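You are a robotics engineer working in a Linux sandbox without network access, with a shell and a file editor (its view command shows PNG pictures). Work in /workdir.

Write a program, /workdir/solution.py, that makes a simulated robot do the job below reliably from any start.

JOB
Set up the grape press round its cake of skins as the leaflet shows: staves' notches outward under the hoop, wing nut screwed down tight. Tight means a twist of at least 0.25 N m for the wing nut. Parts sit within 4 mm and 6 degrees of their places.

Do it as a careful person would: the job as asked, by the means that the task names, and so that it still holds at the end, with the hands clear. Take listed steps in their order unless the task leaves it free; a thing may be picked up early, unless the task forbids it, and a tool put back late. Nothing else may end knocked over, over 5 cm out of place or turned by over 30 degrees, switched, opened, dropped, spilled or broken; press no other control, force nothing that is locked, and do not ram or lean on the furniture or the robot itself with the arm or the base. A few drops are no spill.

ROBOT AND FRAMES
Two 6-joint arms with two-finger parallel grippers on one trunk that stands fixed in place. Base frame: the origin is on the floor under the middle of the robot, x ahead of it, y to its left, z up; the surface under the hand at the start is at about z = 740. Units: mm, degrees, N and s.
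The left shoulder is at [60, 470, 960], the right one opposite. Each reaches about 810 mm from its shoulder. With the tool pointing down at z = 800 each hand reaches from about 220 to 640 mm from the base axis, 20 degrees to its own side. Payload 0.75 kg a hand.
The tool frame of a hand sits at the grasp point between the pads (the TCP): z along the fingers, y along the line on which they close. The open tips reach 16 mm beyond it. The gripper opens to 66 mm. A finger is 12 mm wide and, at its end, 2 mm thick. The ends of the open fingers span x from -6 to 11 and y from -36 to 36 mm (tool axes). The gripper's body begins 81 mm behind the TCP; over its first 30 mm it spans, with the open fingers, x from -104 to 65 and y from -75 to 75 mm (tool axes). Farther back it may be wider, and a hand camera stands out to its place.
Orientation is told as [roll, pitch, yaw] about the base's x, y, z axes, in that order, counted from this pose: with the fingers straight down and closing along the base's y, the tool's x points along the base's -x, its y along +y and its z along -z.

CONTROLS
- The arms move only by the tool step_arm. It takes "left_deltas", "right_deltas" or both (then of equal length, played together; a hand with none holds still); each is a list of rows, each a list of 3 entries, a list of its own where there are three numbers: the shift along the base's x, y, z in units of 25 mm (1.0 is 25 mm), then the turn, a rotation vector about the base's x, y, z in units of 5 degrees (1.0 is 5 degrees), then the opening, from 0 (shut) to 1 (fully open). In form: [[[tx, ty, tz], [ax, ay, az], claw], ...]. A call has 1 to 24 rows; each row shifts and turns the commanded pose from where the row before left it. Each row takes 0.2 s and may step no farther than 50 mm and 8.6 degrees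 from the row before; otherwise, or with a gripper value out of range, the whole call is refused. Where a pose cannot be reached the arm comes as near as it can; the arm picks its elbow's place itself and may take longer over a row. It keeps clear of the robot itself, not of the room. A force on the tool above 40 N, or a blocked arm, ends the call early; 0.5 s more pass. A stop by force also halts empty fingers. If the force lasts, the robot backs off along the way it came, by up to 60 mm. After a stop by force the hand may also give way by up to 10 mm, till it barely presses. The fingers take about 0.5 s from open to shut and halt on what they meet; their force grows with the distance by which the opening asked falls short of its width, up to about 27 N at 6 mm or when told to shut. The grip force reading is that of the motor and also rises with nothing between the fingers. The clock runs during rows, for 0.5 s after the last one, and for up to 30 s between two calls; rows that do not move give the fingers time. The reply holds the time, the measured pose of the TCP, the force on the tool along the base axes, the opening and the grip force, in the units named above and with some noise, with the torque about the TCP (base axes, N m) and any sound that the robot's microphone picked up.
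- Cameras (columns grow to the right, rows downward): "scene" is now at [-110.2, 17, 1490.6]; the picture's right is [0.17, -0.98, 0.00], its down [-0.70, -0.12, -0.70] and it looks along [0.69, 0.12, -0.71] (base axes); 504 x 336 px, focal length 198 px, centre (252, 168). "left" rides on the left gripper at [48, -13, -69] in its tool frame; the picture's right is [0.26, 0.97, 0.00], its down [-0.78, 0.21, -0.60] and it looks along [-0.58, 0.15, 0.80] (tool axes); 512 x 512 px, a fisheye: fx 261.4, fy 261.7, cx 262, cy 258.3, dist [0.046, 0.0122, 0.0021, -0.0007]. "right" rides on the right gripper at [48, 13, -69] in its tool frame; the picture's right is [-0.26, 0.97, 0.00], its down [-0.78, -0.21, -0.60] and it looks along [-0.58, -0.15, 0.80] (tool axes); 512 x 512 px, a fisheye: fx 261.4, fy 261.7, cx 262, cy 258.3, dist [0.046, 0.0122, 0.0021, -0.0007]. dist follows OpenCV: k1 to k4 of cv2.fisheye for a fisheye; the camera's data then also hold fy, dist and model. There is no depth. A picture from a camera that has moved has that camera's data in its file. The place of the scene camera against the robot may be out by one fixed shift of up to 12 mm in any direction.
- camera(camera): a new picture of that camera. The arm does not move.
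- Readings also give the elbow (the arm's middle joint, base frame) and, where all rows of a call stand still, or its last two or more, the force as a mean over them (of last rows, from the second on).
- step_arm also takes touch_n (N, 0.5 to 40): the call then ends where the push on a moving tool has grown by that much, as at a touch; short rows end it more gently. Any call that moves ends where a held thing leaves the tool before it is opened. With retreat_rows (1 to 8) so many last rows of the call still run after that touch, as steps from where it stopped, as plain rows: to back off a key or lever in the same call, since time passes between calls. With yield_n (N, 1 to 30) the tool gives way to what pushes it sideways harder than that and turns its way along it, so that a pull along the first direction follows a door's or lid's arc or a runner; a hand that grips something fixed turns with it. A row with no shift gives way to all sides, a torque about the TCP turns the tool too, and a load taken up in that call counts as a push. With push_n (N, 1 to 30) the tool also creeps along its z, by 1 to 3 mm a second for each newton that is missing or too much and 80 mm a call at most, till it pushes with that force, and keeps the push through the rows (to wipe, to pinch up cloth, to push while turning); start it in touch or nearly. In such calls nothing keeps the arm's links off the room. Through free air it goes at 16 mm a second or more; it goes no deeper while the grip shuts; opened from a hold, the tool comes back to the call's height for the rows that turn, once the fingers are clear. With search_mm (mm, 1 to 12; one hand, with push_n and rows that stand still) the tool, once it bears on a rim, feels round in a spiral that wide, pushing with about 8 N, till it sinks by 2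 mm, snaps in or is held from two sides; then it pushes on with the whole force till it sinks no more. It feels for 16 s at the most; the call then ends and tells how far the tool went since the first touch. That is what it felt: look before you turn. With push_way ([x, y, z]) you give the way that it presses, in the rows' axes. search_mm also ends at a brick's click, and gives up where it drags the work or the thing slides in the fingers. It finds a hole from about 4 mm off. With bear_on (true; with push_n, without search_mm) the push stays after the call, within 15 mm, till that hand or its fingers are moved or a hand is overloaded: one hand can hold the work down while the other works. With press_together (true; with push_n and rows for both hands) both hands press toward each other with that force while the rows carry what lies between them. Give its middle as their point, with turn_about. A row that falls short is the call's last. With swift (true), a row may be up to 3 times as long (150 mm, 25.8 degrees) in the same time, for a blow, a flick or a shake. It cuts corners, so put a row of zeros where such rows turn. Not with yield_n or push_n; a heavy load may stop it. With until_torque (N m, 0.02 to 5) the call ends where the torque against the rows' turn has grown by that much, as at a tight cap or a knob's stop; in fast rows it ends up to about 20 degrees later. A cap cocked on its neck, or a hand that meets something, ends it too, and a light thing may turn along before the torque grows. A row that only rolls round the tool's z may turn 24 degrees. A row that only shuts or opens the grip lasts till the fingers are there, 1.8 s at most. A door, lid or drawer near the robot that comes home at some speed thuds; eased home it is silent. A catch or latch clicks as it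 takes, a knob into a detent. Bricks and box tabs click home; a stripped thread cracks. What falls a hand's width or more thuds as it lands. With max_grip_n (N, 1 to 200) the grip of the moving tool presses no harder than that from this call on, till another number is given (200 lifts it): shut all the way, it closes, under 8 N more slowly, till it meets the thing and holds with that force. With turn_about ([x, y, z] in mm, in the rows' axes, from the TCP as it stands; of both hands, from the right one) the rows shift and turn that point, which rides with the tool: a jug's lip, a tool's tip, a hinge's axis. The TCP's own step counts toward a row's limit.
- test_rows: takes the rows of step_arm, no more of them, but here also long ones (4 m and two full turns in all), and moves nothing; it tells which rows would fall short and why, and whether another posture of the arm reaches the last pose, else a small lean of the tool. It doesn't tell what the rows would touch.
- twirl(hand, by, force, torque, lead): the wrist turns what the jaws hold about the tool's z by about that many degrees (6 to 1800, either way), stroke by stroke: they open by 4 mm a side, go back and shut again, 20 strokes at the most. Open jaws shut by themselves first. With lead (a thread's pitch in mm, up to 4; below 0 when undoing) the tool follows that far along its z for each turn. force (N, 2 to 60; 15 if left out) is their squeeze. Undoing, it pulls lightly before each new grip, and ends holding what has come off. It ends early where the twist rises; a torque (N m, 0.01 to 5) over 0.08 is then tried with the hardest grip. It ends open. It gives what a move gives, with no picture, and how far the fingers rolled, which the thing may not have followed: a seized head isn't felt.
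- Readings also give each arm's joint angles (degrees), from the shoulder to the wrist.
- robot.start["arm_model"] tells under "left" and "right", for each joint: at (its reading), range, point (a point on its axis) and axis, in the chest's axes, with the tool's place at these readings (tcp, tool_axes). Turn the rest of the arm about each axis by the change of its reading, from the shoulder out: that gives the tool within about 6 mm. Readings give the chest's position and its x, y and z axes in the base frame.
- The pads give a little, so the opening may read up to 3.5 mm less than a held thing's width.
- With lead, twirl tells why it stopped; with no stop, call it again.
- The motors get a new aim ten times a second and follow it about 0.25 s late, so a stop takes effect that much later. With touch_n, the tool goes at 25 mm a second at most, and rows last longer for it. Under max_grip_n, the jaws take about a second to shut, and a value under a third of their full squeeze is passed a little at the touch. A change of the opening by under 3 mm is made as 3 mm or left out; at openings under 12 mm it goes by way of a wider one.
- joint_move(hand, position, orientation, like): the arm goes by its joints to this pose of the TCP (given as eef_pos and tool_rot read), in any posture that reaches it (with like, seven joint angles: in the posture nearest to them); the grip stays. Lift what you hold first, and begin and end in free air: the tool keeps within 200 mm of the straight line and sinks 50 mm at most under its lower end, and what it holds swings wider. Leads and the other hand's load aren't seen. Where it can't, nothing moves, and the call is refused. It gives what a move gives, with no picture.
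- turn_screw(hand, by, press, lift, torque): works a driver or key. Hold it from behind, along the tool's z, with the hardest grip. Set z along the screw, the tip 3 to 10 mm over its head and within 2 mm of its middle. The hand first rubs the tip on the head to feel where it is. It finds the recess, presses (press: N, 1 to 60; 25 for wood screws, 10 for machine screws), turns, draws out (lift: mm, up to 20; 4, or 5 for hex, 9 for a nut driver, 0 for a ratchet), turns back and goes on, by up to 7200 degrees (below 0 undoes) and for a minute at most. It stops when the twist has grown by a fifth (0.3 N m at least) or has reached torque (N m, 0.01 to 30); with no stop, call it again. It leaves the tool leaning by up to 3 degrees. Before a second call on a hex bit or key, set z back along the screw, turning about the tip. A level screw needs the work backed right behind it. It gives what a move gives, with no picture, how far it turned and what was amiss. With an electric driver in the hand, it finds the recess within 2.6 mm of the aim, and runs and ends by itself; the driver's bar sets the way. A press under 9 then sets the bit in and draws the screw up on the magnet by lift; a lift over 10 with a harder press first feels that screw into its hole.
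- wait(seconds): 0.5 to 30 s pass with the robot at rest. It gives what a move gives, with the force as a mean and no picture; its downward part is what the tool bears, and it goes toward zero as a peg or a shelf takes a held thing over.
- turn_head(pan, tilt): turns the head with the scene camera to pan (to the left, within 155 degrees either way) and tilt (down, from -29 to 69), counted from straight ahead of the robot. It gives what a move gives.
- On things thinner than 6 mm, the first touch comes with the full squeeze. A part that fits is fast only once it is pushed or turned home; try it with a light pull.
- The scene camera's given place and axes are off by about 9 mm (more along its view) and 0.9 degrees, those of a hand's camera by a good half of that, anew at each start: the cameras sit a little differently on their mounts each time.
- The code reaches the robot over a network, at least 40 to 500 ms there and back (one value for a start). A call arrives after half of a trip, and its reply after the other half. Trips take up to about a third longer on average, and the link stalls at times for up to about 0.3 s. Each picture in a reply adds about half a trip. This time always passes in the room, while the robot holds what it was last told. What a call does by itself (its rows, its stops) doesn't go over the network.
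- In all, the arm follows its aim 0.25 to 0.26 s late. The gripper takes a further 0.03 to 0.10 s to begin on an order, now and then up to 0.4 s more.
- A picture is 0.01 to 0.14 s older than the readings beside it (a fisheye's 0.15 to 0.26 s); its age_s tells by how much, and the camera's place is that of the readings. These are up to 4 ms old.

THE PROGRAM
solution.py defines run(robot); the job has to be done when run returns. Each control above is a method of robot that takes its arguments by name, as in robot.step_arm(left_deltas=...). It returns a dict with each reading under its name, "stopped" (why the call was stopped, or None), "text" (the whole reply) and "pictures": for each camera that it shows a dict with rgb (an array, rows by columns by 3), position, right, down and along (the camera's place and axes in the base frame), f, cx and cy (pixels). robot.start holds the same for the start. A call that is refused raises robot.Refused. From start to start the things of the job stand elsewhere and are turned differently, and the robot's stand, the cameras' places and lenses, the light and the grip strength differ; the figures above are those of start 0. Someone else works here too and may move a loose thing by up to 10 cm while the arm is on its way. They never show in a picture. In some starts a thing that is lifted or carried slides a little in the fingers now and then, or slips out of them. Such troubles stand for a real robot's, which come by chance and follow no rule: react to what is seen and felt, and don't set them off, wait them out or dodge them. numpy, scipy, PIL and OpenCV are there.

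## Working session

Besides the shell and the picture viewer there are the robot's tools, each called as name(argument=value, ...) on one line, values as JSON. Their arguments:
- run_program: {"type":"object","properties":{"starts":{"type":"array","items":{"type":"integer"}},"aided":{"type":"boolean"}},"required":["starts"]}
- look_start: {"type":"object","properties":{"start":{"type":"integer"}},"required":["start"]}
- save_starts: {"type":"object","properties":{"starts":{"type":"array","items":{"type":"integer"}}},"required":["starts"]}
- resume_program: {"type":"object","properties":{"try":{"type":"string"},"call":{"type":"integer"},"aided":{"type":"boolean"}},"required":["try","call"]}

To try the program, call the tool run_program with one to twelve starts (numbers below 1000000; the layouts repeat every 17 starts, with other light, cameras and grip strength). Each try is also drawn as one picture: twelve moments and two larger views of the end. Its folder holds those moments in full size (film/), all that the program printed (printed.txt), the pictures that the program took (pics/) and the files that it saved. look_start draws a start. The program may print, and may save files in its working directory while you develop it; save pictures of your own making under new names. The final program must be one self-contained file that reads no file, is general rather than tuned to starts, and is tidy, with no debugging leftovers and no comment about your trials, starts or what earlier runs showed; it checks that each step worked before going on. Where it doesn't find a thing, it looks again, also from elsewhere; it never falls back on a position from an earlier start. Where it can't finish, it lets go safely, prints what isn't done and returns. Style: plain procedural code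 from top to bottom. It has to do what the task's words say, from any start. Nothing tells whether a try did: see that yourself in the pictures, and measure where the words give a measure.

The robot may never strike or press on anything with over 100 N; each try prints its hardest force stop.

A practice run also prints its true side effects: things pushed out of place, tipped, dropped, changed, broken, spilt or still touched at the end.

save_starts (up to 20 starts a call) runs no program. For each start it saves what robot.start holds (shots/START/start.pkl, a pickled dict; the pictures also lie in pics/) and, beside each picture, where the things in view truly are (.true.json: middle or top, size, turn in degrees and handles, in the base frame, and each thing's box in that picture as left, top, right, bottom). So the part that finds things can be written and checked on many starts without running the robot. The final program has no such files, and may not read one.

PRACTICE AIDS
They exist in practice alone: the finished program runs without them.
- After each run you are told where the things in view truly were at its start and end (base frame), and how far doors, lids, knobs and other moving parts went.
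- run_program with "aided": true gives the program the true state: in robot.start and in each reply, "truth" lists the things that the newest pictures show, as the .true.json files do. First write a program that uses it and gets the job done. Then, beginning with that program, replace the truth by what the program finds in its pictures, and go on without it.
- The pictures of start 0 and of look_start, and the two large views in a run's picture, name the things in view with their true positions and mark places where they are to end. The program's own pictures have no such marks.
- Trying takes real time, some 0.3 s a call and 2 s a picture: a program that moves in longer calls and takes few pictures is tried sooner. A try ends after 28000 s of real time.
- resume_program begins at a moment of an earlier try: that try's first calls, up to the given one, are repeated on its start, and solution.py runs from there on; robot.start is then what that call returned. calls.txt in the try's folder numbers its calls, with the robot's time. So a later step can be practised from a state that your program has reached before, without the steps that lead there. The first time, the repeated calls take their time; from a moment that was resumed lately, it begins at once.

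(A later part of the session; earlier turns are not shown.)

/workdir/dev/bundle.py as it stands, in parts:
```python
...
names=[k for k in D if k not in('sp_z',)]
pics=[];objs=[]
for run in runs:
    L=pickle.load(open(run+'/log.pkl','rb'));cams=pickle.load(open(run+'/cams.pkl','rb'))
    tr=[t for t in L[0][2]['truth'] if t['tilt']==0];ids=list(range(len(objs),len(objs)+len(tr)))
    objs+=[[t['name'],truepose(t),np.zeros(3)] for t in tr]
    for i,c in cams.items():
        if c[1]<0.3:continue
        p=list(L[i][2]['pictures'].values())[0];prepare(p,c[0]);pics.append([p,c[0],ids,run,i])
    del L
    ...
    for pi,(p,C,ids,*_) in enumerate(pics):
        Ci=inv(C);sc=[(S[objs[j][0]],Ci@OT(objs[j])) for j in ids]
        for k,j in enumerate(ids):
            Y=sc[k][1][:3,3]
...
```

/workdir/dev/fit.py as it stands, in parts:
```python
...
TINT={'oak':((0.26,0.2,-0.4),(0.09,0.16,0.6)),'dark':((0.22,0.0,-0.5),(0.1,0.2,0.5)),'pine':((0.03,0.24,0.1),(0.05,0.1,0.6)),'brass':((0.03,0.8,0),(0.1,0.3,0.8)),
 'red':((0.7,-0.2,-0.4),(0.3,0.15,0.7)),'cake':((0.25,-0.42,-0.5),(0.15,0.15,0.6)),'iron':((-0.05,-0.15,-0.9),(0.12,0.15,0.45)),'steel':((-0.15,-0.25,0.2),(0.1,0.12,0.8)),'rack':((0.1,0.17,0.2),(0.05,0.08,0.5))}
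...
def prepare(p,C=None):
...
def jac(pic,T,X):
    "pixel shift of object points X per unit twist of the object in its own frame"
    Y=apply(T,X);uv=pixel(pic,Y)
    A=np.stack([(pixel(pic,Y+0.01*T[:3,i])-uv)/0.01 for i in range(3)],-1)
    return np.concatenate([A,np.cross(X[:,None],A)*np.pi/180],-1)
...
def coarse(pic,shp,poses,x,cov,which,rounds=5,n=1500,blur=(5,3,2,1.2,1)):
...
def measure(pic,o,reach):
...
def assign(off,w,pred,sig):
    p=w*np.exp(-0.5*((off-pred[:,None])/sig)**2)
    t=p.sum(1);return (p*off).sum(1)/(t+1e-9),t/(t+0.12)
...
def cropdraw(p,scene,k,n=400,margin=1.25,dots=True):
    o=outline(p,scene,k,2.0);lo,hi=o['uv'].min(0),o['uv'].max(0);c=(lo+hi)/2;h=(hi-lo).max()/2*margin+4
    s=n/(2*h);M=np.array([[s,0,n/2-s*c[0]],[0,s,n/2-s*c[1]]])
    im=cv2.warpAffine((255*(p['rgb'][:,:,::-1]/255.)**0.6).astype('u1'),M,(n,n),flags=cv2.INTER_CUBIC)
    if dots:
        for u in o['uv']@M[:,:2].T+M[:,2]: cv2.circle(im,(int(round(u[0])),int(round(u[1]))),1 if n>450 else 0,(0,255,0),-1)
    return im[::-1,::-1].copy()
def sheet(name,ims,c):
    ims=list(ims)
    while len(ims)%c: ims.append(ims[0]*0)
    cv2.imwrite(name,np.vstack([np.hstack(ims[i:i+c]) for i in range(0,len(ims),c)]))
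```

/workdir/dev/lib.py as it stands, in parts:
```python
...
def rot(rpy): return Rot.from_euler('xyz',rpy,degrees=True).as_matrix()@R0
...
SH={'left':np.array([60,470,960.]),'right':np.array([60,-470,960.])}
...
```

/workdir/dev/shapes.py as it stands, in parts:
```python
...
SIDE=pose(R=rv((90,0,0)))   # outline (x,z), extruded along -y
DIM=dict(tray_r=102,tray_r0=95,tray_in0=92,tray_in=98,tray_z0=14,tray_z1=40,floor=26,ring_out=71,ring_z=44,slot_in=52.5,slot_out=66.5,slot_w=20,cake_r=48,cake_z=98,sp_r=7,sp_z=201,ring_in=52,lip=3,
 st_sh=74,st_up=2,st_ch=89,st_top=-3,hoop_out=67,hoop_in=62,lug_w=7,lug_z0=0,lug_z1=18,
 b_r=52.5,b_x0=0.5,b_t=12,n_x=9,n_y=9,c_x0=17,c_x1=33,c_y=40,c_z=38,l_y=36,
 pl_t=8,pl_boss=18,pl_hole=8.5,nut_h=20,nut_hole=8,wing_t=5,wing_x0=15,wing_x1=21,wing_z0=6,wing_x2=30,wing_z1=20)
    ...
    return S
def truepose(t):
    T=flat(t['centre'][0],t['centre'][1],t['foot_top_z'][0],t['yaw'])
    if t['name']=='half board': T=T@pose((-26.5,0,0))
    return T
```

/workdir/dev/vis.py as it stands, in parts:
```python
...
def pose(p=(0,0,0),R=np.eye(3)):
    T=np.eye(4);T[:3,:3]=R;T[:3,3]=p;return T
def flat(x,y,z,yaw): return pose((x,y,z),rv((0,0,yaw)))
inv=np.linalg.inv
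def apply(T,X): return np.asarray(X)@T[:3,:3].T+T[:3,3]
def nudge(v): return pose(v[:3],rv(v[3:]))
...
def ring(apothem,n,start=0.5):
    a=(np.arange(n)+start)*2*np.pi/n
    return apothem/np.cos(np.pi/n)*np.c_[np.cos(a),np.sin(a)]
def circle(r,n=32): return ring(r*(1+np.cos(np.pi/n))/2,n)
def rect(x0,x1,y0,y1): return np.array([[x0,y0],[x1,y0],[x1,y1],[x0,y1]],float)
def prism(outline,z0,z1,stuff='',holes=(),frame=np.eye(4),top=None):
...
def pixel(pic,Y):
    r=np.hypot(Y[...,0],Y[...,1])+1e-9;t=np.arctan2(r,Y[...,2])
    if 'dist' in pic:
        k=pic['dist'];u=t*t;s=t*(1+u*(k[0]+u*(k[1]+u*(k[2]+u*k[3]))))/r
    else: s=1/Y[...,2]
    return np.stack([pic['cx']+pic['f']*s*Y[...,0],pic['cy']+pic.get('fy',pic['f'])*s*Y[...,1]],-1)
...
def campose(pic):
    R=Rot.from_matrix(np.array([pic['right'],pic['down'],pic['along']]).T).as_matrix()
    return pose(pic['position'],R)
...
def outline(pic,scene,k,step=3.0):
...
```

```bash
cd /workdir && python3 - <<'E'
import sys; sys.path.insert(0,'/workdir/dev')
from lib import *
rec=pickle.load(open('runs/011_start15/rec.pkl','rb'))
for n,(tag,qc,r) in enumerate(rec):
    if n>=56:break
    print(tag.ljust(5),*[' '.join('%5.2f'%v for v in np.array(r[h+'_joint angles'])[[0,1,3,4,5,6]]-qc[h])+' |' for h in SH],r['time'])
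E
```

```text
big   -0.06  0.09  0.16  0.30 -0.14 -0.26 | -0.26  0.19  0.36  0.30 -0.14 -0.46 | 3.6
ramp  -0.06  0.09  0.26  0.30 -0.24 -0.26 | -0.26  0.19  0.36  0.30 -0.14 -0.56 | 4.5
ramp  -0.16  0.19  0.46  0.10 -0.04 -0.46 | -0.26  0.09  0.66  0.10 -0.04 -0.56 | 5.5
ramp  -0.16  0.19  0.66  0.10 -0.14 -0.46 | -0.36  0.29  0.86  0.00 -0.14 -0.66 | 6.5
ramp  -0.16  0.19  0.76  0.10  0.06 -0.66 | -0.16  0.19  1.06 -0.20 -0.04 -0.56 | 7.4
ramp  -0.16  0.29  0.76 -0.10  0.26 -0.66 | -0.36 -0.01  1.16  0.20 -0.44 -0.76 | 8.4
ramp  -0.16  0.19  0.86 -0.10 -0.04 -0.66 | -0.36  0.09  1.16  0.00 -0.24 -0.96 | 9.3
ramp  -0.06  0.19  1.06  0.10 -0.04 -0.66 | -0.26  0.19  1.06 -0.10 -0.14 -0.36 | 10.3
ramp  -0.16  0.19  1.06  0.10  0.06 -0.46 | -0.16  0.09  1.06 -0.10 -0.04 -0.36 | 11.3
ramp   0.04  0.39  0.76  0.30 -0.14 -0.26 |  0.04  0.39  0.86  0.10 -0.34 -0.16 | 12.2
ramp   0.24  0.59  0.56  0.20 -0.34 -0.06 | -0.16  0.59  0.66  0.30 -0.34 -0.36 | 13.2
ramp  -0.06  0.79  0.46  0.40 -0.44 -0.26 | -0.16  0.79  0.46  0.50 -0.44 -0.46 | 14.2
ramp  -0.06  0.99  0.56  0.30 -0.54 -0.56 |  0.04  0.99  0.26  0.30 -0.44 -0.26 | 15.1
ramp   0.14  1.19  0.36  0.20 -0.54 -0.46 |  0.04  1.19  0.36  0.40 -0.64 -0.26 | 16.1
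ramp   0.04  1.29  0.26  0.40 -0.14 -0.46 |  0.14  1.39  0.26  0.20 -0.24 -0.16 | 17.1
ramp   0.04  1.39  0.36  0.60 -0.34 -0.56 | -0.06  1.59  0.06  0.40 -0.14 -0.36 | 18.0
ramp   0.24  1.49  0.16  0.20 -0.44 -0.26 | -0.06  1.69  0.06  0.20 -0.24 -0.46 | 19.0
ramp   0.14  1.49  0.16  0.10 -0.04 -0.16 |  0.04  1.59  0.16  0.40 -0.44 -0.26 | 20.0
ramp   0.04  1.49  0.16  0.30 -0.24 -0.26 | -0.06  1.59  0.16  0.30 -0.24 -0.26 | 20.9
ramp   0.14  1.59  0.06  0.20 -0.04 -0.16 | -0.06  1.49  0.16  0.50 -0.34 -0.26 | 21.9
dith   0.01  0.86  0.62  0.42 -0.21 -0.33 | -0.19  0.66  0.72  0.32 -0.01 -0.53 | 25.3
dith  -0.04  0.46  0.81  0.18  0.14 -0.37 | -0.14  0.86  0.71  0.18 -0.46 -0.67 | 28.7
dith  -0.16  0.95  0.85  0.16 -0.06 -0.34 | -0.16  0.85  0.35  0.06 -0.06 -0.44 | 32.1
dith  -0.04  0.79  0.75  0.21  0.04 -0.46 | -0.14  0.79  0.45  0.11 -0.06 -0.56 | 35.5
dith  -0.17  0.94  0.63  0.07 -0.13 -0.54 |  0.03  0.74  0.53  0.17  0.17 -0.54 | 38.8
dith  -0.10  0.73  0.31 -0.02 -0.10 -0.52 |  0.10  0.73  0.51  0.38 -0.10 -0.22 | 42.2
dith  -0.25  0.65  0.49  0.26  0.05 -0.58 | -0.15  0.85  0.59  0.36  0.05 -0.58 | 45.6
dith  -0.23  0.77  0.39  0.16 -0.26 -0.55 | -0.33  0.97  0.49  0.36 -0.26 -0.75 | 48.9
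big   -0.06 -0.13  1.55  0.73  0.14 -1.19 | -0.06  0.17  0.95  0.53  0.54 -0.99 | 52.5
ramp  -0.06 -0.13  1.45  0.73  0.14 -1.19 | -0.06  0.17  0.85  0.53  0.54 -0.99 | 53.5
ramp  -0.26  0.07  1.35  0.53  0.34 -1.39 | -0.26  0.17  0.85  0.93 -0.06 -1.39 | 54.4
ramp  -0.16  0.07  1.25 -0.07  0.34 -0.39 | -0.46  0.27  1.05  0.73  0.14 -1.49 | 55.4
ramp  -0.26 -0.03  1.35 -0.17  0.34 -0.49 | -0.46  0.27  1.05  1.13  0.14 -1.59 | 56.4
ramp  -0.26 -0.03  1.35  0.03  0.24 -0.49 | -0.26  0.17  0.95  0.63  0.34 -1.29 | 57.3
ramp  -0.36 -0.03  1.45  0.83  0.24 -1.39 | -0.36  0.17  0.95  1.23  0.34 -1.49 | 58.4
ramp  -0.36 -0.03  1.45  0.73  0.24 -1.29 | -0.26  0.07  1.05  0.63 -0.06 -1.19 | 59.4
ramp  -0.36  0.07  1.15  0.53  0.44 -1.39 | -0.26  0.27  1.05  0.43  0.14 -1.09 | 60.3
ramp  -0.16  0.27  0.95  0.93  0.24 -1.19 | -0.16  0.47  0.85  1.03 -0.06 -1.19 | 61.3
ramp   0.04  0.57  0.75  0.23  0.04 -0.79 | -0.16  0.67  0.65  1.43 -0.26 -1.59 | 62.2
ramp   0.04  0.67  0.85  0.33 -0.46 -0.79 | -0.06  0.87  0.45  1.23 -0.16 -1.39 | 63.2
ramp   0.04  0.87  0.85  0.63 -0.56 -0.99 | -0.16  1.07  0.25  1.13  0.14 -1.39 | 64.2
ramp   0.04  1.07  0.65  0.83 -0.36 -1.09 | -0.16  1.27  0.45  0.43 -0.06 -0.69 | 65.1
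ramp  -0.06  1.27  0.45  1.03  0.04 -1.19 |  0.04  1.47  0.55  0.23 -0.16 -0.59 | 66.1
ramp   0.04  1.47  0.35  0.73  0.04 -1.09 | -0.06  1.67  0.55  0.63 -0.36 -0.79 | 67.0
ramp  -0.16  1.57  0.55  1.13 -0.16 -1.39 | -0.06  1.77  0.35  0.73 -0.06 -0.79 | 68.1
ramp  -0.06  1.67  0.35  1.13 -0.06 -1.39 | -0.06  1.77  0.25  0.93 -0.26 -0.99 | 69.1
ramp  -0.26  1.57  0.45  0.63 -0.16 -0.79 | -0.06  1.57  0.45  0.63 -0.46 -0.79 | 70.0
ramp  -0.06  1.57  0.45  0.43 -0.26 -0.59 |  0.04  1.67  0.25  0.73 -0.06 -0.79 | 71.0
dith  -0.19  1.01  0.62  0.55  0.35 -0.89 | -0.19  1.11  0.52  0.75  0.25 -1.19 | 74.5
dith  -0.21  0.70  0.68  0.44  0.04 -1.07 | -0.21  1.10  0.38  0.94 -0.06 -1.17 | 77.8
dith   0.02  0.66  0.74  0.27  0.06 -0.51 | -0.28  0.66  0.54  0.67 -0.14 -1.11 | 81.2
dith  -0.05  0.97  0.61  0.53  0.15 -1.17 | -0.25  1.17  0.71  0.73  0.05 -1.27 | 84.6
dith  -0.03  1.17  0.55  0.37  0.28 -0.90 | -0.13  1.27  0.95  0.97  0.08 -1.30 | 87.9
dith  -0.21  0.75  0.84  0.45  0.20 -1.32 | -0.21  0.85  0.64  0.35 -0.00 -0.72 | 91.3
dith  -0.01  0.80  0.50  0.53  0.66 -0.98 | -0.41  0.90  0.50  0.83  0.06 -1.18 | 94.7
dith  -0.01  0.97  0.59  0.53 -0.18 -0.89 | -0.31  0.87  0.79  0.53 -0.18 -0.69 | 98.0
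```

```bash
cd /workdir
python3 - <<'E'
import sys,pickle; sys.path.insert(0,'/workdir/dev')
from fit import *
np.set_printoptions(precision=2,suppress=True,linewidth=170)
for run in ('007','005'):
  L=pickle.load(open(f'runs/{run}_start15/log.pkl','rb'))
  for h in('left','right'):
    W=[]
    for i,(n,k,r) in enumerate(L):
        if n=='camera' and k['camera']==h:
            p=r['pictures'][h];prepare(p);W.append(p['white'])
    print(h,*np.array(W).T,sep='\n')
ims=[]
for s in range(17):
    st=pickle.load(open(f'shots/{s}/start.pkl','rb'))
    if s<12: ims.append(cv2.resize(st['pictures']['scene']['rgb'][70:290,60:460,::-1],(500,275),interpolation=cv2.INTER_CUBIC))
    W=[]
    for h in('left','right'):
        p=st['pictures'][h];prepare(p);W.append(p['white'])
    print(s,*W,st['chest position'],st['pictures']['left']['f'],st['pictures']['left']['cx'])
sheet('tmp/a.png',[(255*(i/255.)**0.7).astype('u1') for i in ims],3)
E
```

```text
left
[0.17 0.17 0.17 0.17 0.18 0.19 0.18 0.17 0.17 0.17 0.17 0.18 0.19]
[0.33 0.32 0.32 0.32 0.33 0.33 0.33 0.32 0.33 0.33 0.33 0.34 0.37]
[4.48 4.51 4.49 4.49 4.48 4.4  4.51 4.35 4.36 4.5  4.32 4.5  4.48]
right
[0.17 0.17 0.17 0.17 0.18 0.18 0.18 0.18 0.18 0.18 0.18 0.18 0.18 0.19 0.19 0.18]
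[0.3  0.31 0.3  0.3  0.32 0.33 0.32 0.32 0.32 0.31 0.32 0.32 0.32 0.33 0.33 0.34]
[4.4  4.28 4.39 4.36 4.32 4.22 4.23 4.32 4.28 4.35 4.29 4.25 4.23 4.21 4.22 4.24]
left
[0.18 0.18 0.17 0.18 0.17 0.17 0.17 0.18]
[0.34 0.34 0.33 0.34 0.32 0.33 0.32 0.33]
[4.47 4.48 4.56 4.54 4.58 4.49 4.48 4.57]
right
[0.16 0.16 0.18 0.19 0.18 0.18 0.18 0.18 0.18 0.18 0.18 0.18 0.18 0.18 0.18 0.18 0.18 0.19]
[0.23 0.22 0.33 0.33 0.33 0.33 0.32 0.33 0.33 0.32 0.33 0.33 0.33 0.34 0.34 0.34 0.32 0.33]
[4.48 4.39 4.36 4.28 4.28 4.32 4.41 4.29 4.28 4.35 4.27 4.41 4.28 4.19 4.18 4.19 4.32 4.26]
0 [0.18 0.3  4.54] [0.23 0.34 4.39] [-0.2, 0.1, 960.2] 261.4 262.0
1 [0.2  0.35 4.49] [0.22 0.35 4.38] [0.2, 0.0, 959.9] 261.4 262.0
2 [0.19 0.38 4.55] [0.21 0.36 4.59] [0.1, 0.1, 959.9] 261.4 262.0
3 [0.23 0.38 4.49] [0.23 0.38 4.5 ] [0.1, -0.0, 960.1] 261.4 262.0
4 [0.17 0.29 4.7 ] [0.15 0.3  4.55] [0.0, 0.2, 960.0] 261.4 262.0
5 [0.14 0.27 4.62] [0.15 0.3  4.46] [0.0, 0.1, 959.9] 261.4 262.0
6 [0.19 0.31 4.42] [0.12 0.26 4.63] [-0.0, 0.1, 960.0] 261.4 262.0
7 [0.12 0.26 4.63] [0.13 0.23 4.55] [-0.0, 0.1, 960.0] 261.4 262.0
8 [0.14 0.29 4.53] [0.13 0.27 4.58] [0.1, 0.1, 960.0] 261.4 262.0
9 [0.21 0.33 4.51] [0.17 0.28 4.47] [0.0, -0.1, 960.0] 261.4 262.0
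10 [0.17 0.29 4.5 ] [0.15 0.26 4.55] [0.1, 0.2, 960.0] 261.4 262.0
11 [0.16 0.29 4.6 ] [0.23 0.36 4.37] [-0.0, 0.1, 960.0] 261.4 262.0
12 [0.23 0.35 4.56] [0.23 0.34 4.42] [-0.0, 0.1, 960.0] 261.4 262.0
13 [0.21 0.32 4.71] [0.21 0.34 4.62] [0.0, -0.0, 960.0] 261.4 262.0
14 [0.16 0.31 4.71] [0.13 0.3  4.67] [0.1, 0.1, 960.0] 261.4 262.0
15 [0.18 0.33 4.52] [0.18 0.33 4.37] [-0.1, -0.2, 959.9] 261.4 262.0
16 [0.25 0.35 4.24] [0.17 0.29 4.44] [-0.1, 0.0, 959.8] 261.4 262.0
```

View /workdir/tmp/a.png

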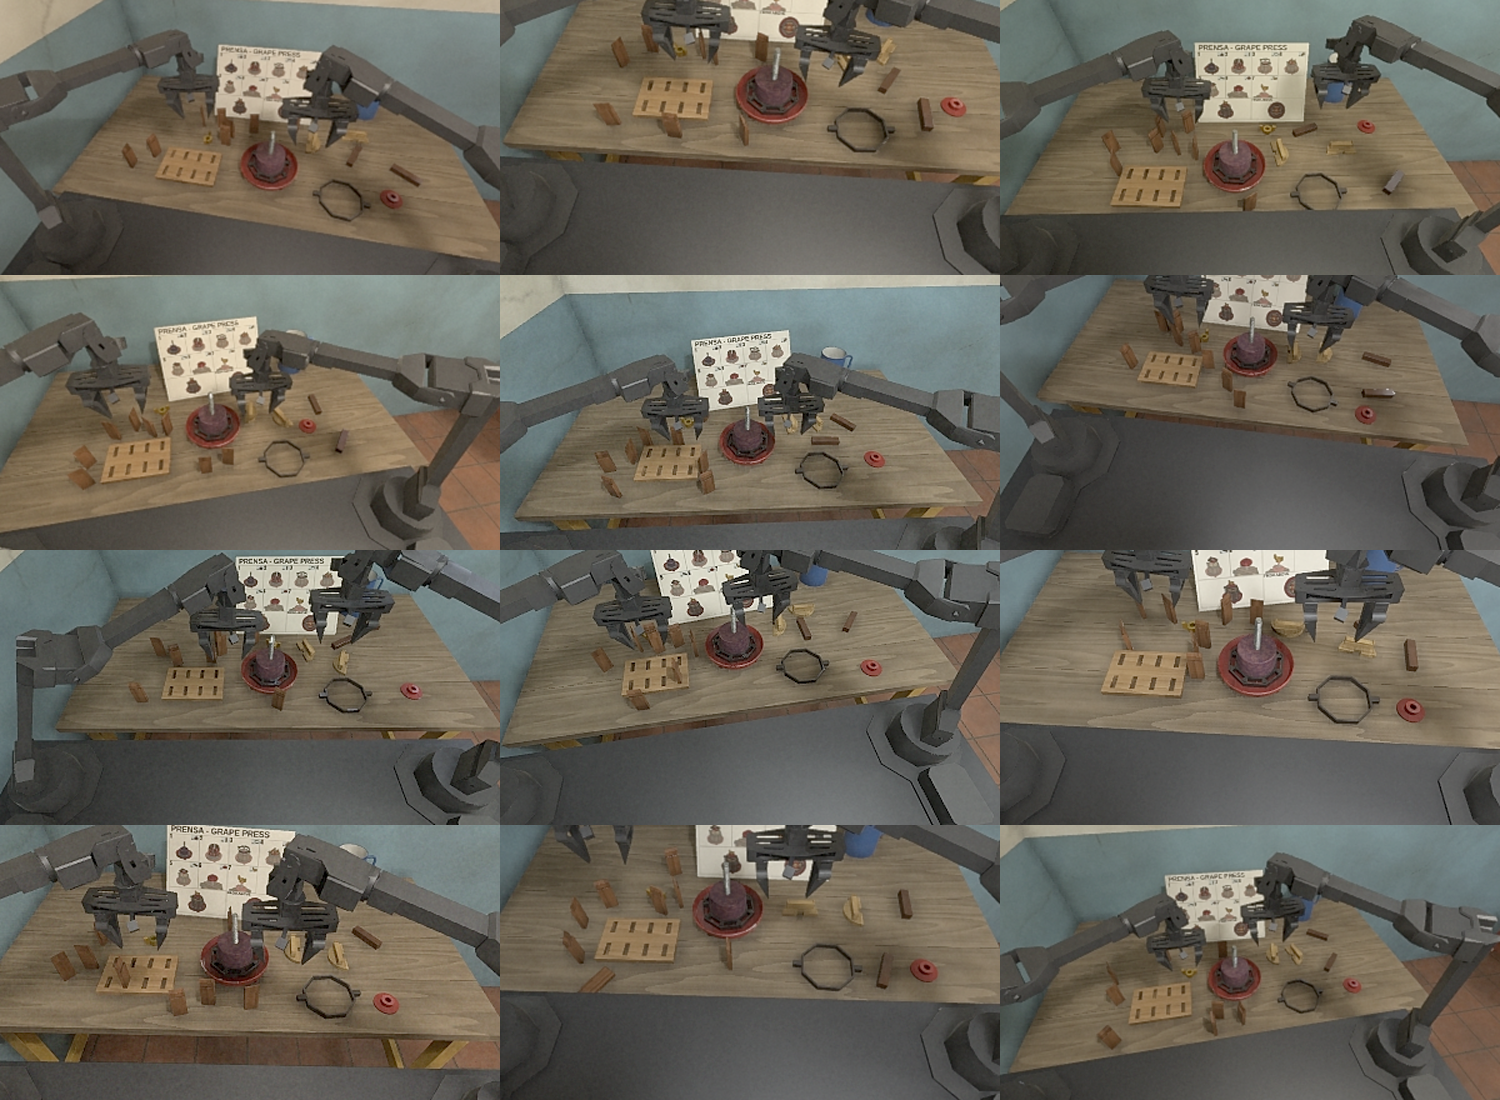

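```bash
cd /workdir && cat > dev/fing.py <<'E'
import os; os.environ['OPENBLAS_NUM_THREADS']='1'
import sys,pickle; sys.path.insert(0,'/workdir/dev')
from fit import *
from lib import rot
np.set_printoptions(precision=2,suppress=True,linewidth=170)
TINT['iron']=((-0.15,-0.25,-0.9),(0.12,0.15,0.7))
F=np.array([16,-5,5,0,2,-19,19,3,20.])
def fingers(F,w):
    return [prism(rect(F[5],F[6],*sorted([s*(w+F[7]),s*(w+F[8])])),-25,F[0],'iron',top=rect(F[1],F[2],*sorted([s*(w+F[3]),s*(w+F[4])]))) for s in(1,-1)]
pics=[];g=0
for s in range(17):
    st=pickle.load(open(f'shots/{s}/start.pkl','rb'))
    for h in('left','right'):
        p=st['pictures'][h];prepare(p);pics.append([p,inv(campose(p))@pose(st[h+'_eef_pos'],rot(st[h+'_tool_rot'])),33,g]);g+=1
L=pickle.load(open('runs/007_start15/log.pkl','rb'))
for h,ids,g in(('right',(4,6,8,10),31),('left',(14,16,18,20),30)):
    for i in ids:
        p=L[i][2]['pictures'][h];prepare(p);st=L[i-1][2];pics.append([p,inv(campose(p))@pose(st[h+'_eef_pos'],rot(st[h+'_tool_rot'])),st[h+'_grip_width']/2,g])
X=np.zeros((34,6));cov=np.diag([3,3,3,.3,.3,.3])**2
if os.path.exists('dev/fing.pkl'): F,X=pickle.load(open('dev/fing.pkl','rb'))
else:
  for p,T,w,g in pics[:34]:
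    X[g]=coarse(p,[fingers(F,w)],lambda x:[nudge(x)@T],np.zeros(6),cov,[0],blur=(8,5,3,2,1))
for s in (4,3,2,2,1.5,1,1):
    blocks=[]
    for p,T,w,g in pics:
        T=nudge(X[g])@T;shp=fingers(F,w);o=outline(p,[(shp,T)],0,3)
        k=(o['X'][:,2]>-20)&(o['a']!=o['b']);o={n:v[k] for n,v in o.items()}
        off,wt=measure(p,o,int(2.5*s)+1)
        Jo=(o['nn'][:,:,None]*jac(p,T,o['X'])).sum(1);Jc=(o['nn'][:,:,None]*jac(p,np.eye(4),apply(T,o['X']))).sum(1)
        E0=np.vstack([a['edges'] for a in shp]);Jd=[]
        for j in range(9):
            d=(np.vstack([a['edges'] for a in fingers(F+0.01*np.eye(9)[j],w)])-E0)/0.01
            Jd.append(((d[o['e'],0]*(1-o['fr'][:,None])+d[o['e'],1]*o['fr'][:,None])*Jo[:,:3]).sum(1))
        blocks.append((off,wt,np.column_stack(Jd+[Jc]),np.r_[np.arange(9),9+6*g+np.arange(6)]))
    N=9+204;d=np.zeros(N);Wp=np.r_[np.full(9,0.1),np.tile(1/np.diag(cov),34)*20];x0=np.r_[np.zeros(9),X.ravel()]
    for it in range(10):
        H=np.diag(Wp);b=-Wp*x0;cs=[]
        for off,w,J,cols in blocks:
            r,c=assign(off,w,J@d[cols],s);H[np.ix_(cols,cols)]+=J.T@(J*c[:,None]);b[cols]+=J.T@(c*r);cs.append(c)
        d=np.linalg.solve(H,b)
    F=F+d[:9];X+=d[9:].reshape(34,6);print(s,np.concatenate(cs).mean().round(2),F)
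print(X.mean(0),X.std(0),X[30:32]);print(np.array([c.mean() for c in cs]))
pickle.dump((F,X),open('dev/fing.pkl','wb'))
sheet('tmp/a.png',[cropdraw(p,[(fingers(F,w),nudge(X[g])@T)],0,500,1.0) for p,T,w,g in [pics[i] for i in(0,1,35,37,40,41)]],3)
E
python3 dev/fing.py
```

```text
4 0.84 [ 16.79  -2.46   7.29   0.08   1.62 -17.11  16.27   4.18  21.02]
3 0.86 [ 16.95  -2.16   7.67  -0.12   1.86 -16.98  16.3    4.05  19.52]
2 0.85 [ 16.78  -2.02   7.77  -0.17   1.72 -16.84  16.37   3.96  19.24]
2 0.85 [ 16.78  -2.01   7.77  -0.18   1.7  -16.85  16.37   3.96  19.27]
1.5 0.84 [ 16.73  -1.98   7.81  -0.18   1.6  -16.78  16.38   3.93  19.17]
1 0.83 [ 16.68  -1.96   7.87  -0.18   1.44 -16.69  16.38   3.88  19.11]
1 0.83 [ 16.68  -1.94   7.87  -0.18   1.45 -16.71  16.39   3.88  19.11]
[-0.67  0.02  0.01 -0.   -0.02  0.01] [3.47 3.05 5.03 0.05 0.07 0.16] [[-2.37  0.29  2.26 -0.01 -0.16 -0.2 ]
 [-3.16  3.83 -1.97 -0.04 -0.13 -0.11]]
[0.86 0.81 0.81 0.81 0.84 0.86 0.81 0.78 0.75 0.82 0.8  0.84 0.85 0.81 0.86 0.84 0.86 0.8  0.83 0.84 0.87 0.85 0.82 0.83 0.83 0.8  0.85 0.83 0.86 0.85 0.78 0.85 0.85
 0.85 0.84 0.81 0.81 0.66 0.84 0.82 0.81 0.72]
```

View /workdir/tmp/a.png

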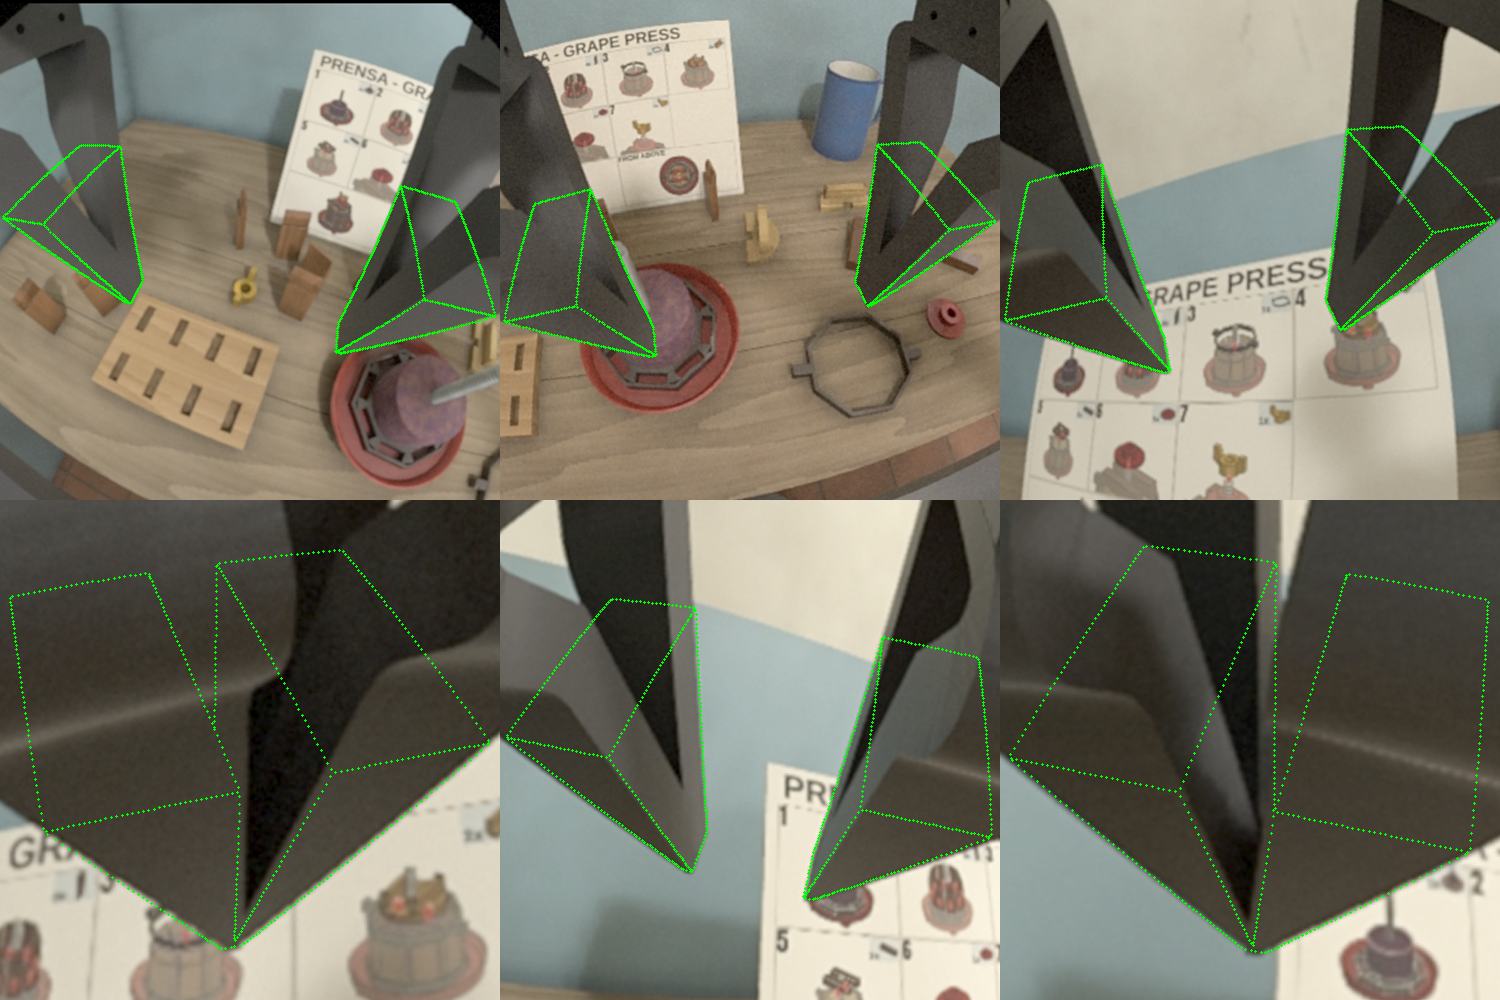

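```bash
cd /workdir
python3 - <<'E'
import re
s=open('dev/shapes.py').read()
s=s[:s.index('DIM=')]+'''DIM=dict(tray_r=102,tray_r0=95.7,tray_in0=94,tray_in=98,tray_z0=14.8,tray_z1=42,floor=24,ring_out=71,ring_z=42,slot_in=54.5,slot_out=67.5,slot_w=19.7,cake_r=50.8,cake_z=98.3,sp_r=7.4,sp_z=201,sp_ch=195,sp_tip=5,
 st_sh=78,st_up=2,st_ch=90,st_top=-3,st_t=6,st_w=19,hoop_out=67.3,hoop_in=62.6,lug_w=6.5,lug_z0=0,lug_z1=18,
 b_r=52.5,b_x0=0.8,b_t=13,n_x=9.4,n_y=9.3,c_x0=18.9,c_x1=32.7,c_y=40,c_z=35.3,l_y=35.7,
 pl_t=6,pl_boss=17,pl_hole=8.1,nut_h=19.5,nut_r=16,nut_hole=8,wing_t=4.1,wing_x0=14,wing_x1=20,wing_z0=12,wing_x2=30,wing_z1=20,wing_z2=2)
def shapes(D=DIM):
    g=type('G',(),D)
    S={}
    slots=[prism(rect(g.slot_in,g.slot_out,-g.slot_w,g.slot_w),g.floor,g.ring_z,frame=flat(0,0,0,45*k)) for k in range(8)]
    S['press base']=[prism(circle(g.tray_r0,48),g.tray_z0,g.tray_z1,'red',[prism(circle(g.tray_in0,48),g.floor,g.tray_z1,top=circle(g.tray_in,48))],top=circle(g.tray_r,48)),
      prism(ring(g.ring_out,8),g.floor,g.ring_z,'iron',slots),prism(circle(g.cake_r),g.ring_z,g.cake_z,'cake'),prism(circle(g.sp_r,16),g.cake_z,g.sp_ch,'steel'),prism(circle(g.sp_r,16),g.sp_ch,g.sp_z,'steel',top=circle(g.sp_tip,16))]
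    S['oak stave']=[prism(rect(-g.st_t,g.st_t,-g.st_w,g.st_w),0,g.st_sh,'oak'),prism([[-g.st_t,g.st_sh],[g.st_up,g.st_sh],[g.st_up,g.st_ch],[g.st_top,102],[-g.st_t,102]],-g.st_w,g.st_w,'oak',frame=SIDE)]
    S['iron hoop']=[prism(ring(g.hoop_out,8),0,18,'iron',[prism(ring(g.hoop_in,8),0,18)])]+[prism(rect(g.hoop_out,90.5,-g.lug_w,g.lug_w),g.lug_z0,g.lug_z1,'iron',frame=flat(0,0,0,a)) for a in(0,180)]
    a=np.linspace(-1,1,17)*np.arccos(g.b_x0/g.b_r)
    S['half board']=[prism(g.b_r*np.c_[np.cos(a),np.sin(a)],0,g.b_t,'pine',[prism(rect(g.b_x0,g.n_x,-g.n_y,g.n_y),0,g.b_t)]),prism(rect(g.c_x0,g.c_x1,-g.c_y,g.c_y),g.b_t,g.c_z,'pine'),
      prism(rect(g.c_x0,g.c_x1,g.l_y,g.c_y),g.c_z,41,'pine'),prism(rect(g.c_x0,g.c_x1,-g.c_y,-g.l_y),g.c_z,41,'pine')]
    S['dark block']=[prism(rect(-50,50,-12,12),0,24,'dark')]
    bore=[prism(circle(g.pl_hole,16),0,20)]
    S['pressure plate']=[prism(circle(34),0,g.pl_t,'red',bore),prism(circle(g.pl_boss,24),g.pl_t,20,'red',bore)]
    S['wing nut']=[prism(circle(g.nut_r,24),0,g.nut_h,'brass',[prism(circle(g.nut_hole,16),0,g.nut_h)])]+[prism([[g.wing_x0,g.wing_z2],[g.wing_x2,g.wing_z0],[g.wing_x2,34],[g.wing_x1,34],[g.wing_x0,g.wing_z1]],-g.wing_t,g.wing_t,'brass',frame=flat(0,0,0,a)@SIDE) for a in(0,180)]
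    return S
def fingers(w):
    y=lambda s,a,b:sorted([s*(w+a),s*(w+b)])
    return [p for s in(1,-1) for p in(prism(rect(-17.5,17.5,*y(s,3,20)),-25,17.3,'hand',top=rect(-2.6,8.6,*y(s,-.8,2.2))),prism(rect(-28,30,*y(s,4,26)),-48,-25,'hand',top=rect(-17.5,21,*y(s,3,20))),prism(rect(-28,30,*y(s,4,26)),-80,-48,'hand'))]
'''+s[s.index('def truepose'):]
open('dev/shapes.py','w').write(s)
s=open('dev/bundle.py').read()
s=s.replace("prepare(p,c[0]);pics","prepare(p,c[0]);p['hand']=hand(L,i);pics")
s=s.replace("for j in ids]\n        for k","for j in ids]+[p['hand']]\n        for k")
s=s.replace("pics=[];objs=[]","""pics=[];objs=[]
from lib import rot
FX=pickle.load(open('dev/fing.pkl','rb'))[1]
def hand(L,i):
    h=L[i][1]['camera'];j=i
    while L[j][0]=='camera':j-=1
    st=L[j][2];return fingers(st[h+'_grip_width']/2),nudge(FX[30 if h=='left' else 31])@inv(campose(L[i][2]['pictures'][h]))@pose(st[h+'_eef_pos'],rot(st[h+'_tool_rot']))""")
open('dev/bundle.py','w').write(s)
import pickle,os,copy
L=pickle.load(open('runs/007_start15/log.pkl','rb'))
for name,keep in(('a',range(26,76)),('b',range(90,120))):
    os.makedirs('runs/x007'+name,exist_ok=True)
    M=[e if e[0]!='camera' or i in keep else ('none',{},L[i-1][2] if L[i-1][0]!='camera' else L[i-2][2]) for i,e in enumerate(L)]
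    M[0]=copy.deepcopy(M[0])
    if name=='b': M[0][2]['truth'][0]=[t for t in L[116][2]['truth'] if 'press' in t['name']][0]
    print(M[0][2]['truth'][0])
    pickle.dump(M,open(f'runs/x007{name}/log.pkl','wb'))
print([t for t in L[116][2]['truth'] if 'holder' in t['name']])
E
rm dev/dim.pkl; python3 dev/camfit.py runs/x007b; python3 dev/camfit.py runs/x007a; python3 dev/bundle.py runs/x007a runs/x007b runs/005_start15 2 1.5 1 1 0.8
```

```text
{'name': 'press base', 'centre': [421.0, -38.0, 840.0], 'size': [204.0, 204.0, 201.0], 'yaw': -90.0, 'tilt': 0, 'foot_top_z': [740.0, 941.0]}
{'name': 'press base', 'centre': [439.0, -11.0, 840.0], 'size': [204.0, 204.0, 201.0], 'yaw': -89.0, 'tilt': 0, 'foot_top_z': [740.0, 941.0]}
[]
95 left [ 2.9 -8.7 -6.3 -2.1 -2.9 -1.1] 1571 0.42 1.5
100 left [ 8.8  1.6 -3.6  3.  -1.6 -0.9] 949 0.42 1.0
104 left [2.8 5.5 4.  0.9 2.8 2.7] 442 0.6 0.2
109 left [ 7.4  1.2 -2.5  1.9 -2.3 -1.1] 859 0.41 1.2
113 left [ 7.3  7.6 -1.1  3.   1.6  1.7] 1234 0.45 1.0
116 left [10.4 -1.  -8.3  2.3 -2.4 -1.4] 1636 0.54 1.3
26 right [ 4.8  1.   4.7  1.  -3.3 -4.8] 1827 0.58 1.3
27 left [12.8 -1.5 -7.9  2.9 -1.2 -0.2] 1457 0.5 1.1
29 right [  7.9 -10.7   2.8  -6.    0.5  -2.3] 2086 0.5 1.5
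30 left [12.7 -1.6 -7.7  2.9 -1.2 -0.1] 1454 0.49 1.1
32 right [-0.2  3.2  2.3  4.8 -1.5 -3.3] 1899 0.52 1.3
33 left [12.6 -1.5 -7.9  2.9 -1.2 -0.1] 1459 0.49 1.1
39 right [ 7.4 -6.8  3.4 -2.9 -1.1 -5.7] 2557 0.4 1.7
43 right [ 5.8  0.1  3.7  1.7 -1.9 -5.8] 2214 0.4 1.3
47 right [ 6.1 -2.   4.2  2.3 -0.5 -5.9] 2208 0.39 1.3
51 right [ 8.3 -1.2  3.8 -0.8 -3.3 -5.3] 2542 0.43 1.6
55 right [10.1 -9.6  4.1 -4.8 -1.9 -3.8] 2316 0.45 1.7
59 right [ 7.5  1.3  4.1  1.7 -3.5 -4.7] 1938 0.5 1.5
63 right [  7.9 -13.1  -5.5   1.2   3.5  -5.6] 1732 0.49 1.2
68 right [ 5.1 -5.7  0.3  2.2  2.6 -6. ] 1821 0.56 1.4
72 right [ 7.8 -8.3 -6.2  2.9  3.7 -5.2] 1623 0.46 1.4
2.0 0.7218118720938977
1.5 0.6931767792195319
1.0 0.641797879347706
1.0 0.6401541518447901
0.8 0.6041222223836816
tray_r=102.4(0.1) tray_r0=95.8(0.1) tray_in0=91.5(0.1) tray_in=98.7(0.1) tray_z0=14.6(0.2) tray_z1=39.5(0.1) floor=26.4(0.1) ring_out=72.3(0.0) ring_z=41.3(0.1) slot_in=55.0(0.1) slot_out=68.0(0.1) slot_w=18.8(0.0) cake_r=50.6(0.0) cake_z=98.1(0.1) sp_r=7.6(0.0) sp_ch=196.5(0.1) sp_tip=6.1(0.1) st_sh=78.9(0.1) st_up=0.9(0.0) st_ch=93.7(0.2) st_top=-2.7(0.0) st_t=5.9(0.0) st_w=18.8(0.0) hoop_out=67.4(0.0) hoop_in=62.6(0.0) lug_w=6.7(0.0) lug_z0=1.1(0.2) lug_z1=16.8(0.1) b_r=52.5(0.1) b_x0=0.9(0.1) b_t=13.1(0.1) n_x=9.3(0.1) n_y=9.4(0.1) c_x0=18.9(0.1) c_x1=32.8(0.1) c_y=39.8(0.0) c_z=35.1(0.1) l_y=35.6(0.1) pl_t=6.0(0.1) pl_boss=17.0(0.0) pl_hole=8.2(0.0) nut_h=19.5(0.1) nut_r=16.2(0.0) nut_hole=8.0(0.1) wing_t=4.1(0.0) wing_x0=14.2(0.4) wing_x1=20.0(0.1) wing_z0=12.1(0.3) wing_x2=29.9(0.1) wing_z1=18.6(1.2) wing_z2=1.9(0.6)
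```

```bash
cd /workdir && cat > dev/show2.py <<'E'
import sys,pickle; sys.path.insert(0,'/workdir/dev')
from fit import *
S=shapes({**DIM,**pickle.load(open('dev/dim.pkl','rb'))});ims=[]
def view(run,i,k,X,half,n=500):
    L=pickle.load(open(run+'/log.pkl','rb'));cams=pickle.load(open(run+'/cams.pkl','rb'));objs=pickle.load(open(run+'/objs.pkl','rb'))
    p=list(L[i][2]['pictures'].values())[0];sc=[(S[nm],inv(cams[i][0])@T) for nm,T in objs]
    if k==0:
        c=inv(sc[0][1])[:3,3];u=c[:2]/np.hypot(*c[:2]);X=[*(u*X[0]),X[2]]
    o=outline(p,sc,k,1.5);c=pixel(p,apply(sc[k][1],X));s=n/(2*half);M=np.array([[s,0,n/2-s*c[0]],[0,s,n/2-s*c[1]]])
    im=cv2.warpAffine((255*(p['rgb'][:,:,::-1]/255.)**0.5).astype('u1'),M,(n,n),flags=cv2.INTER_CUBIC)
    for u in o['uv']@M[:,:2].T+M[:,2]: cv2.circle(im,(int(round(u[0])),int(round(u[1]))),1,(0,255,0),-1)
    ims.append(im[::-1,::-1].copy())
view('runs/x007a',47,0,[70,0,42],75);view('runs/x007a',51,0,[65,0,42],60);view('runs/x007a',63,0,[75,0,42],75)
view('runs/x007b',95,8,[0,0,88],40);view('runs/x007b',100,8,[0,0,85],45);view('runs/x007b',104,8,[0,0,85],40)
sheet('tmp/a.png',ims,3)
E
python3 dev/show2.py
```

```text
(no output)
```

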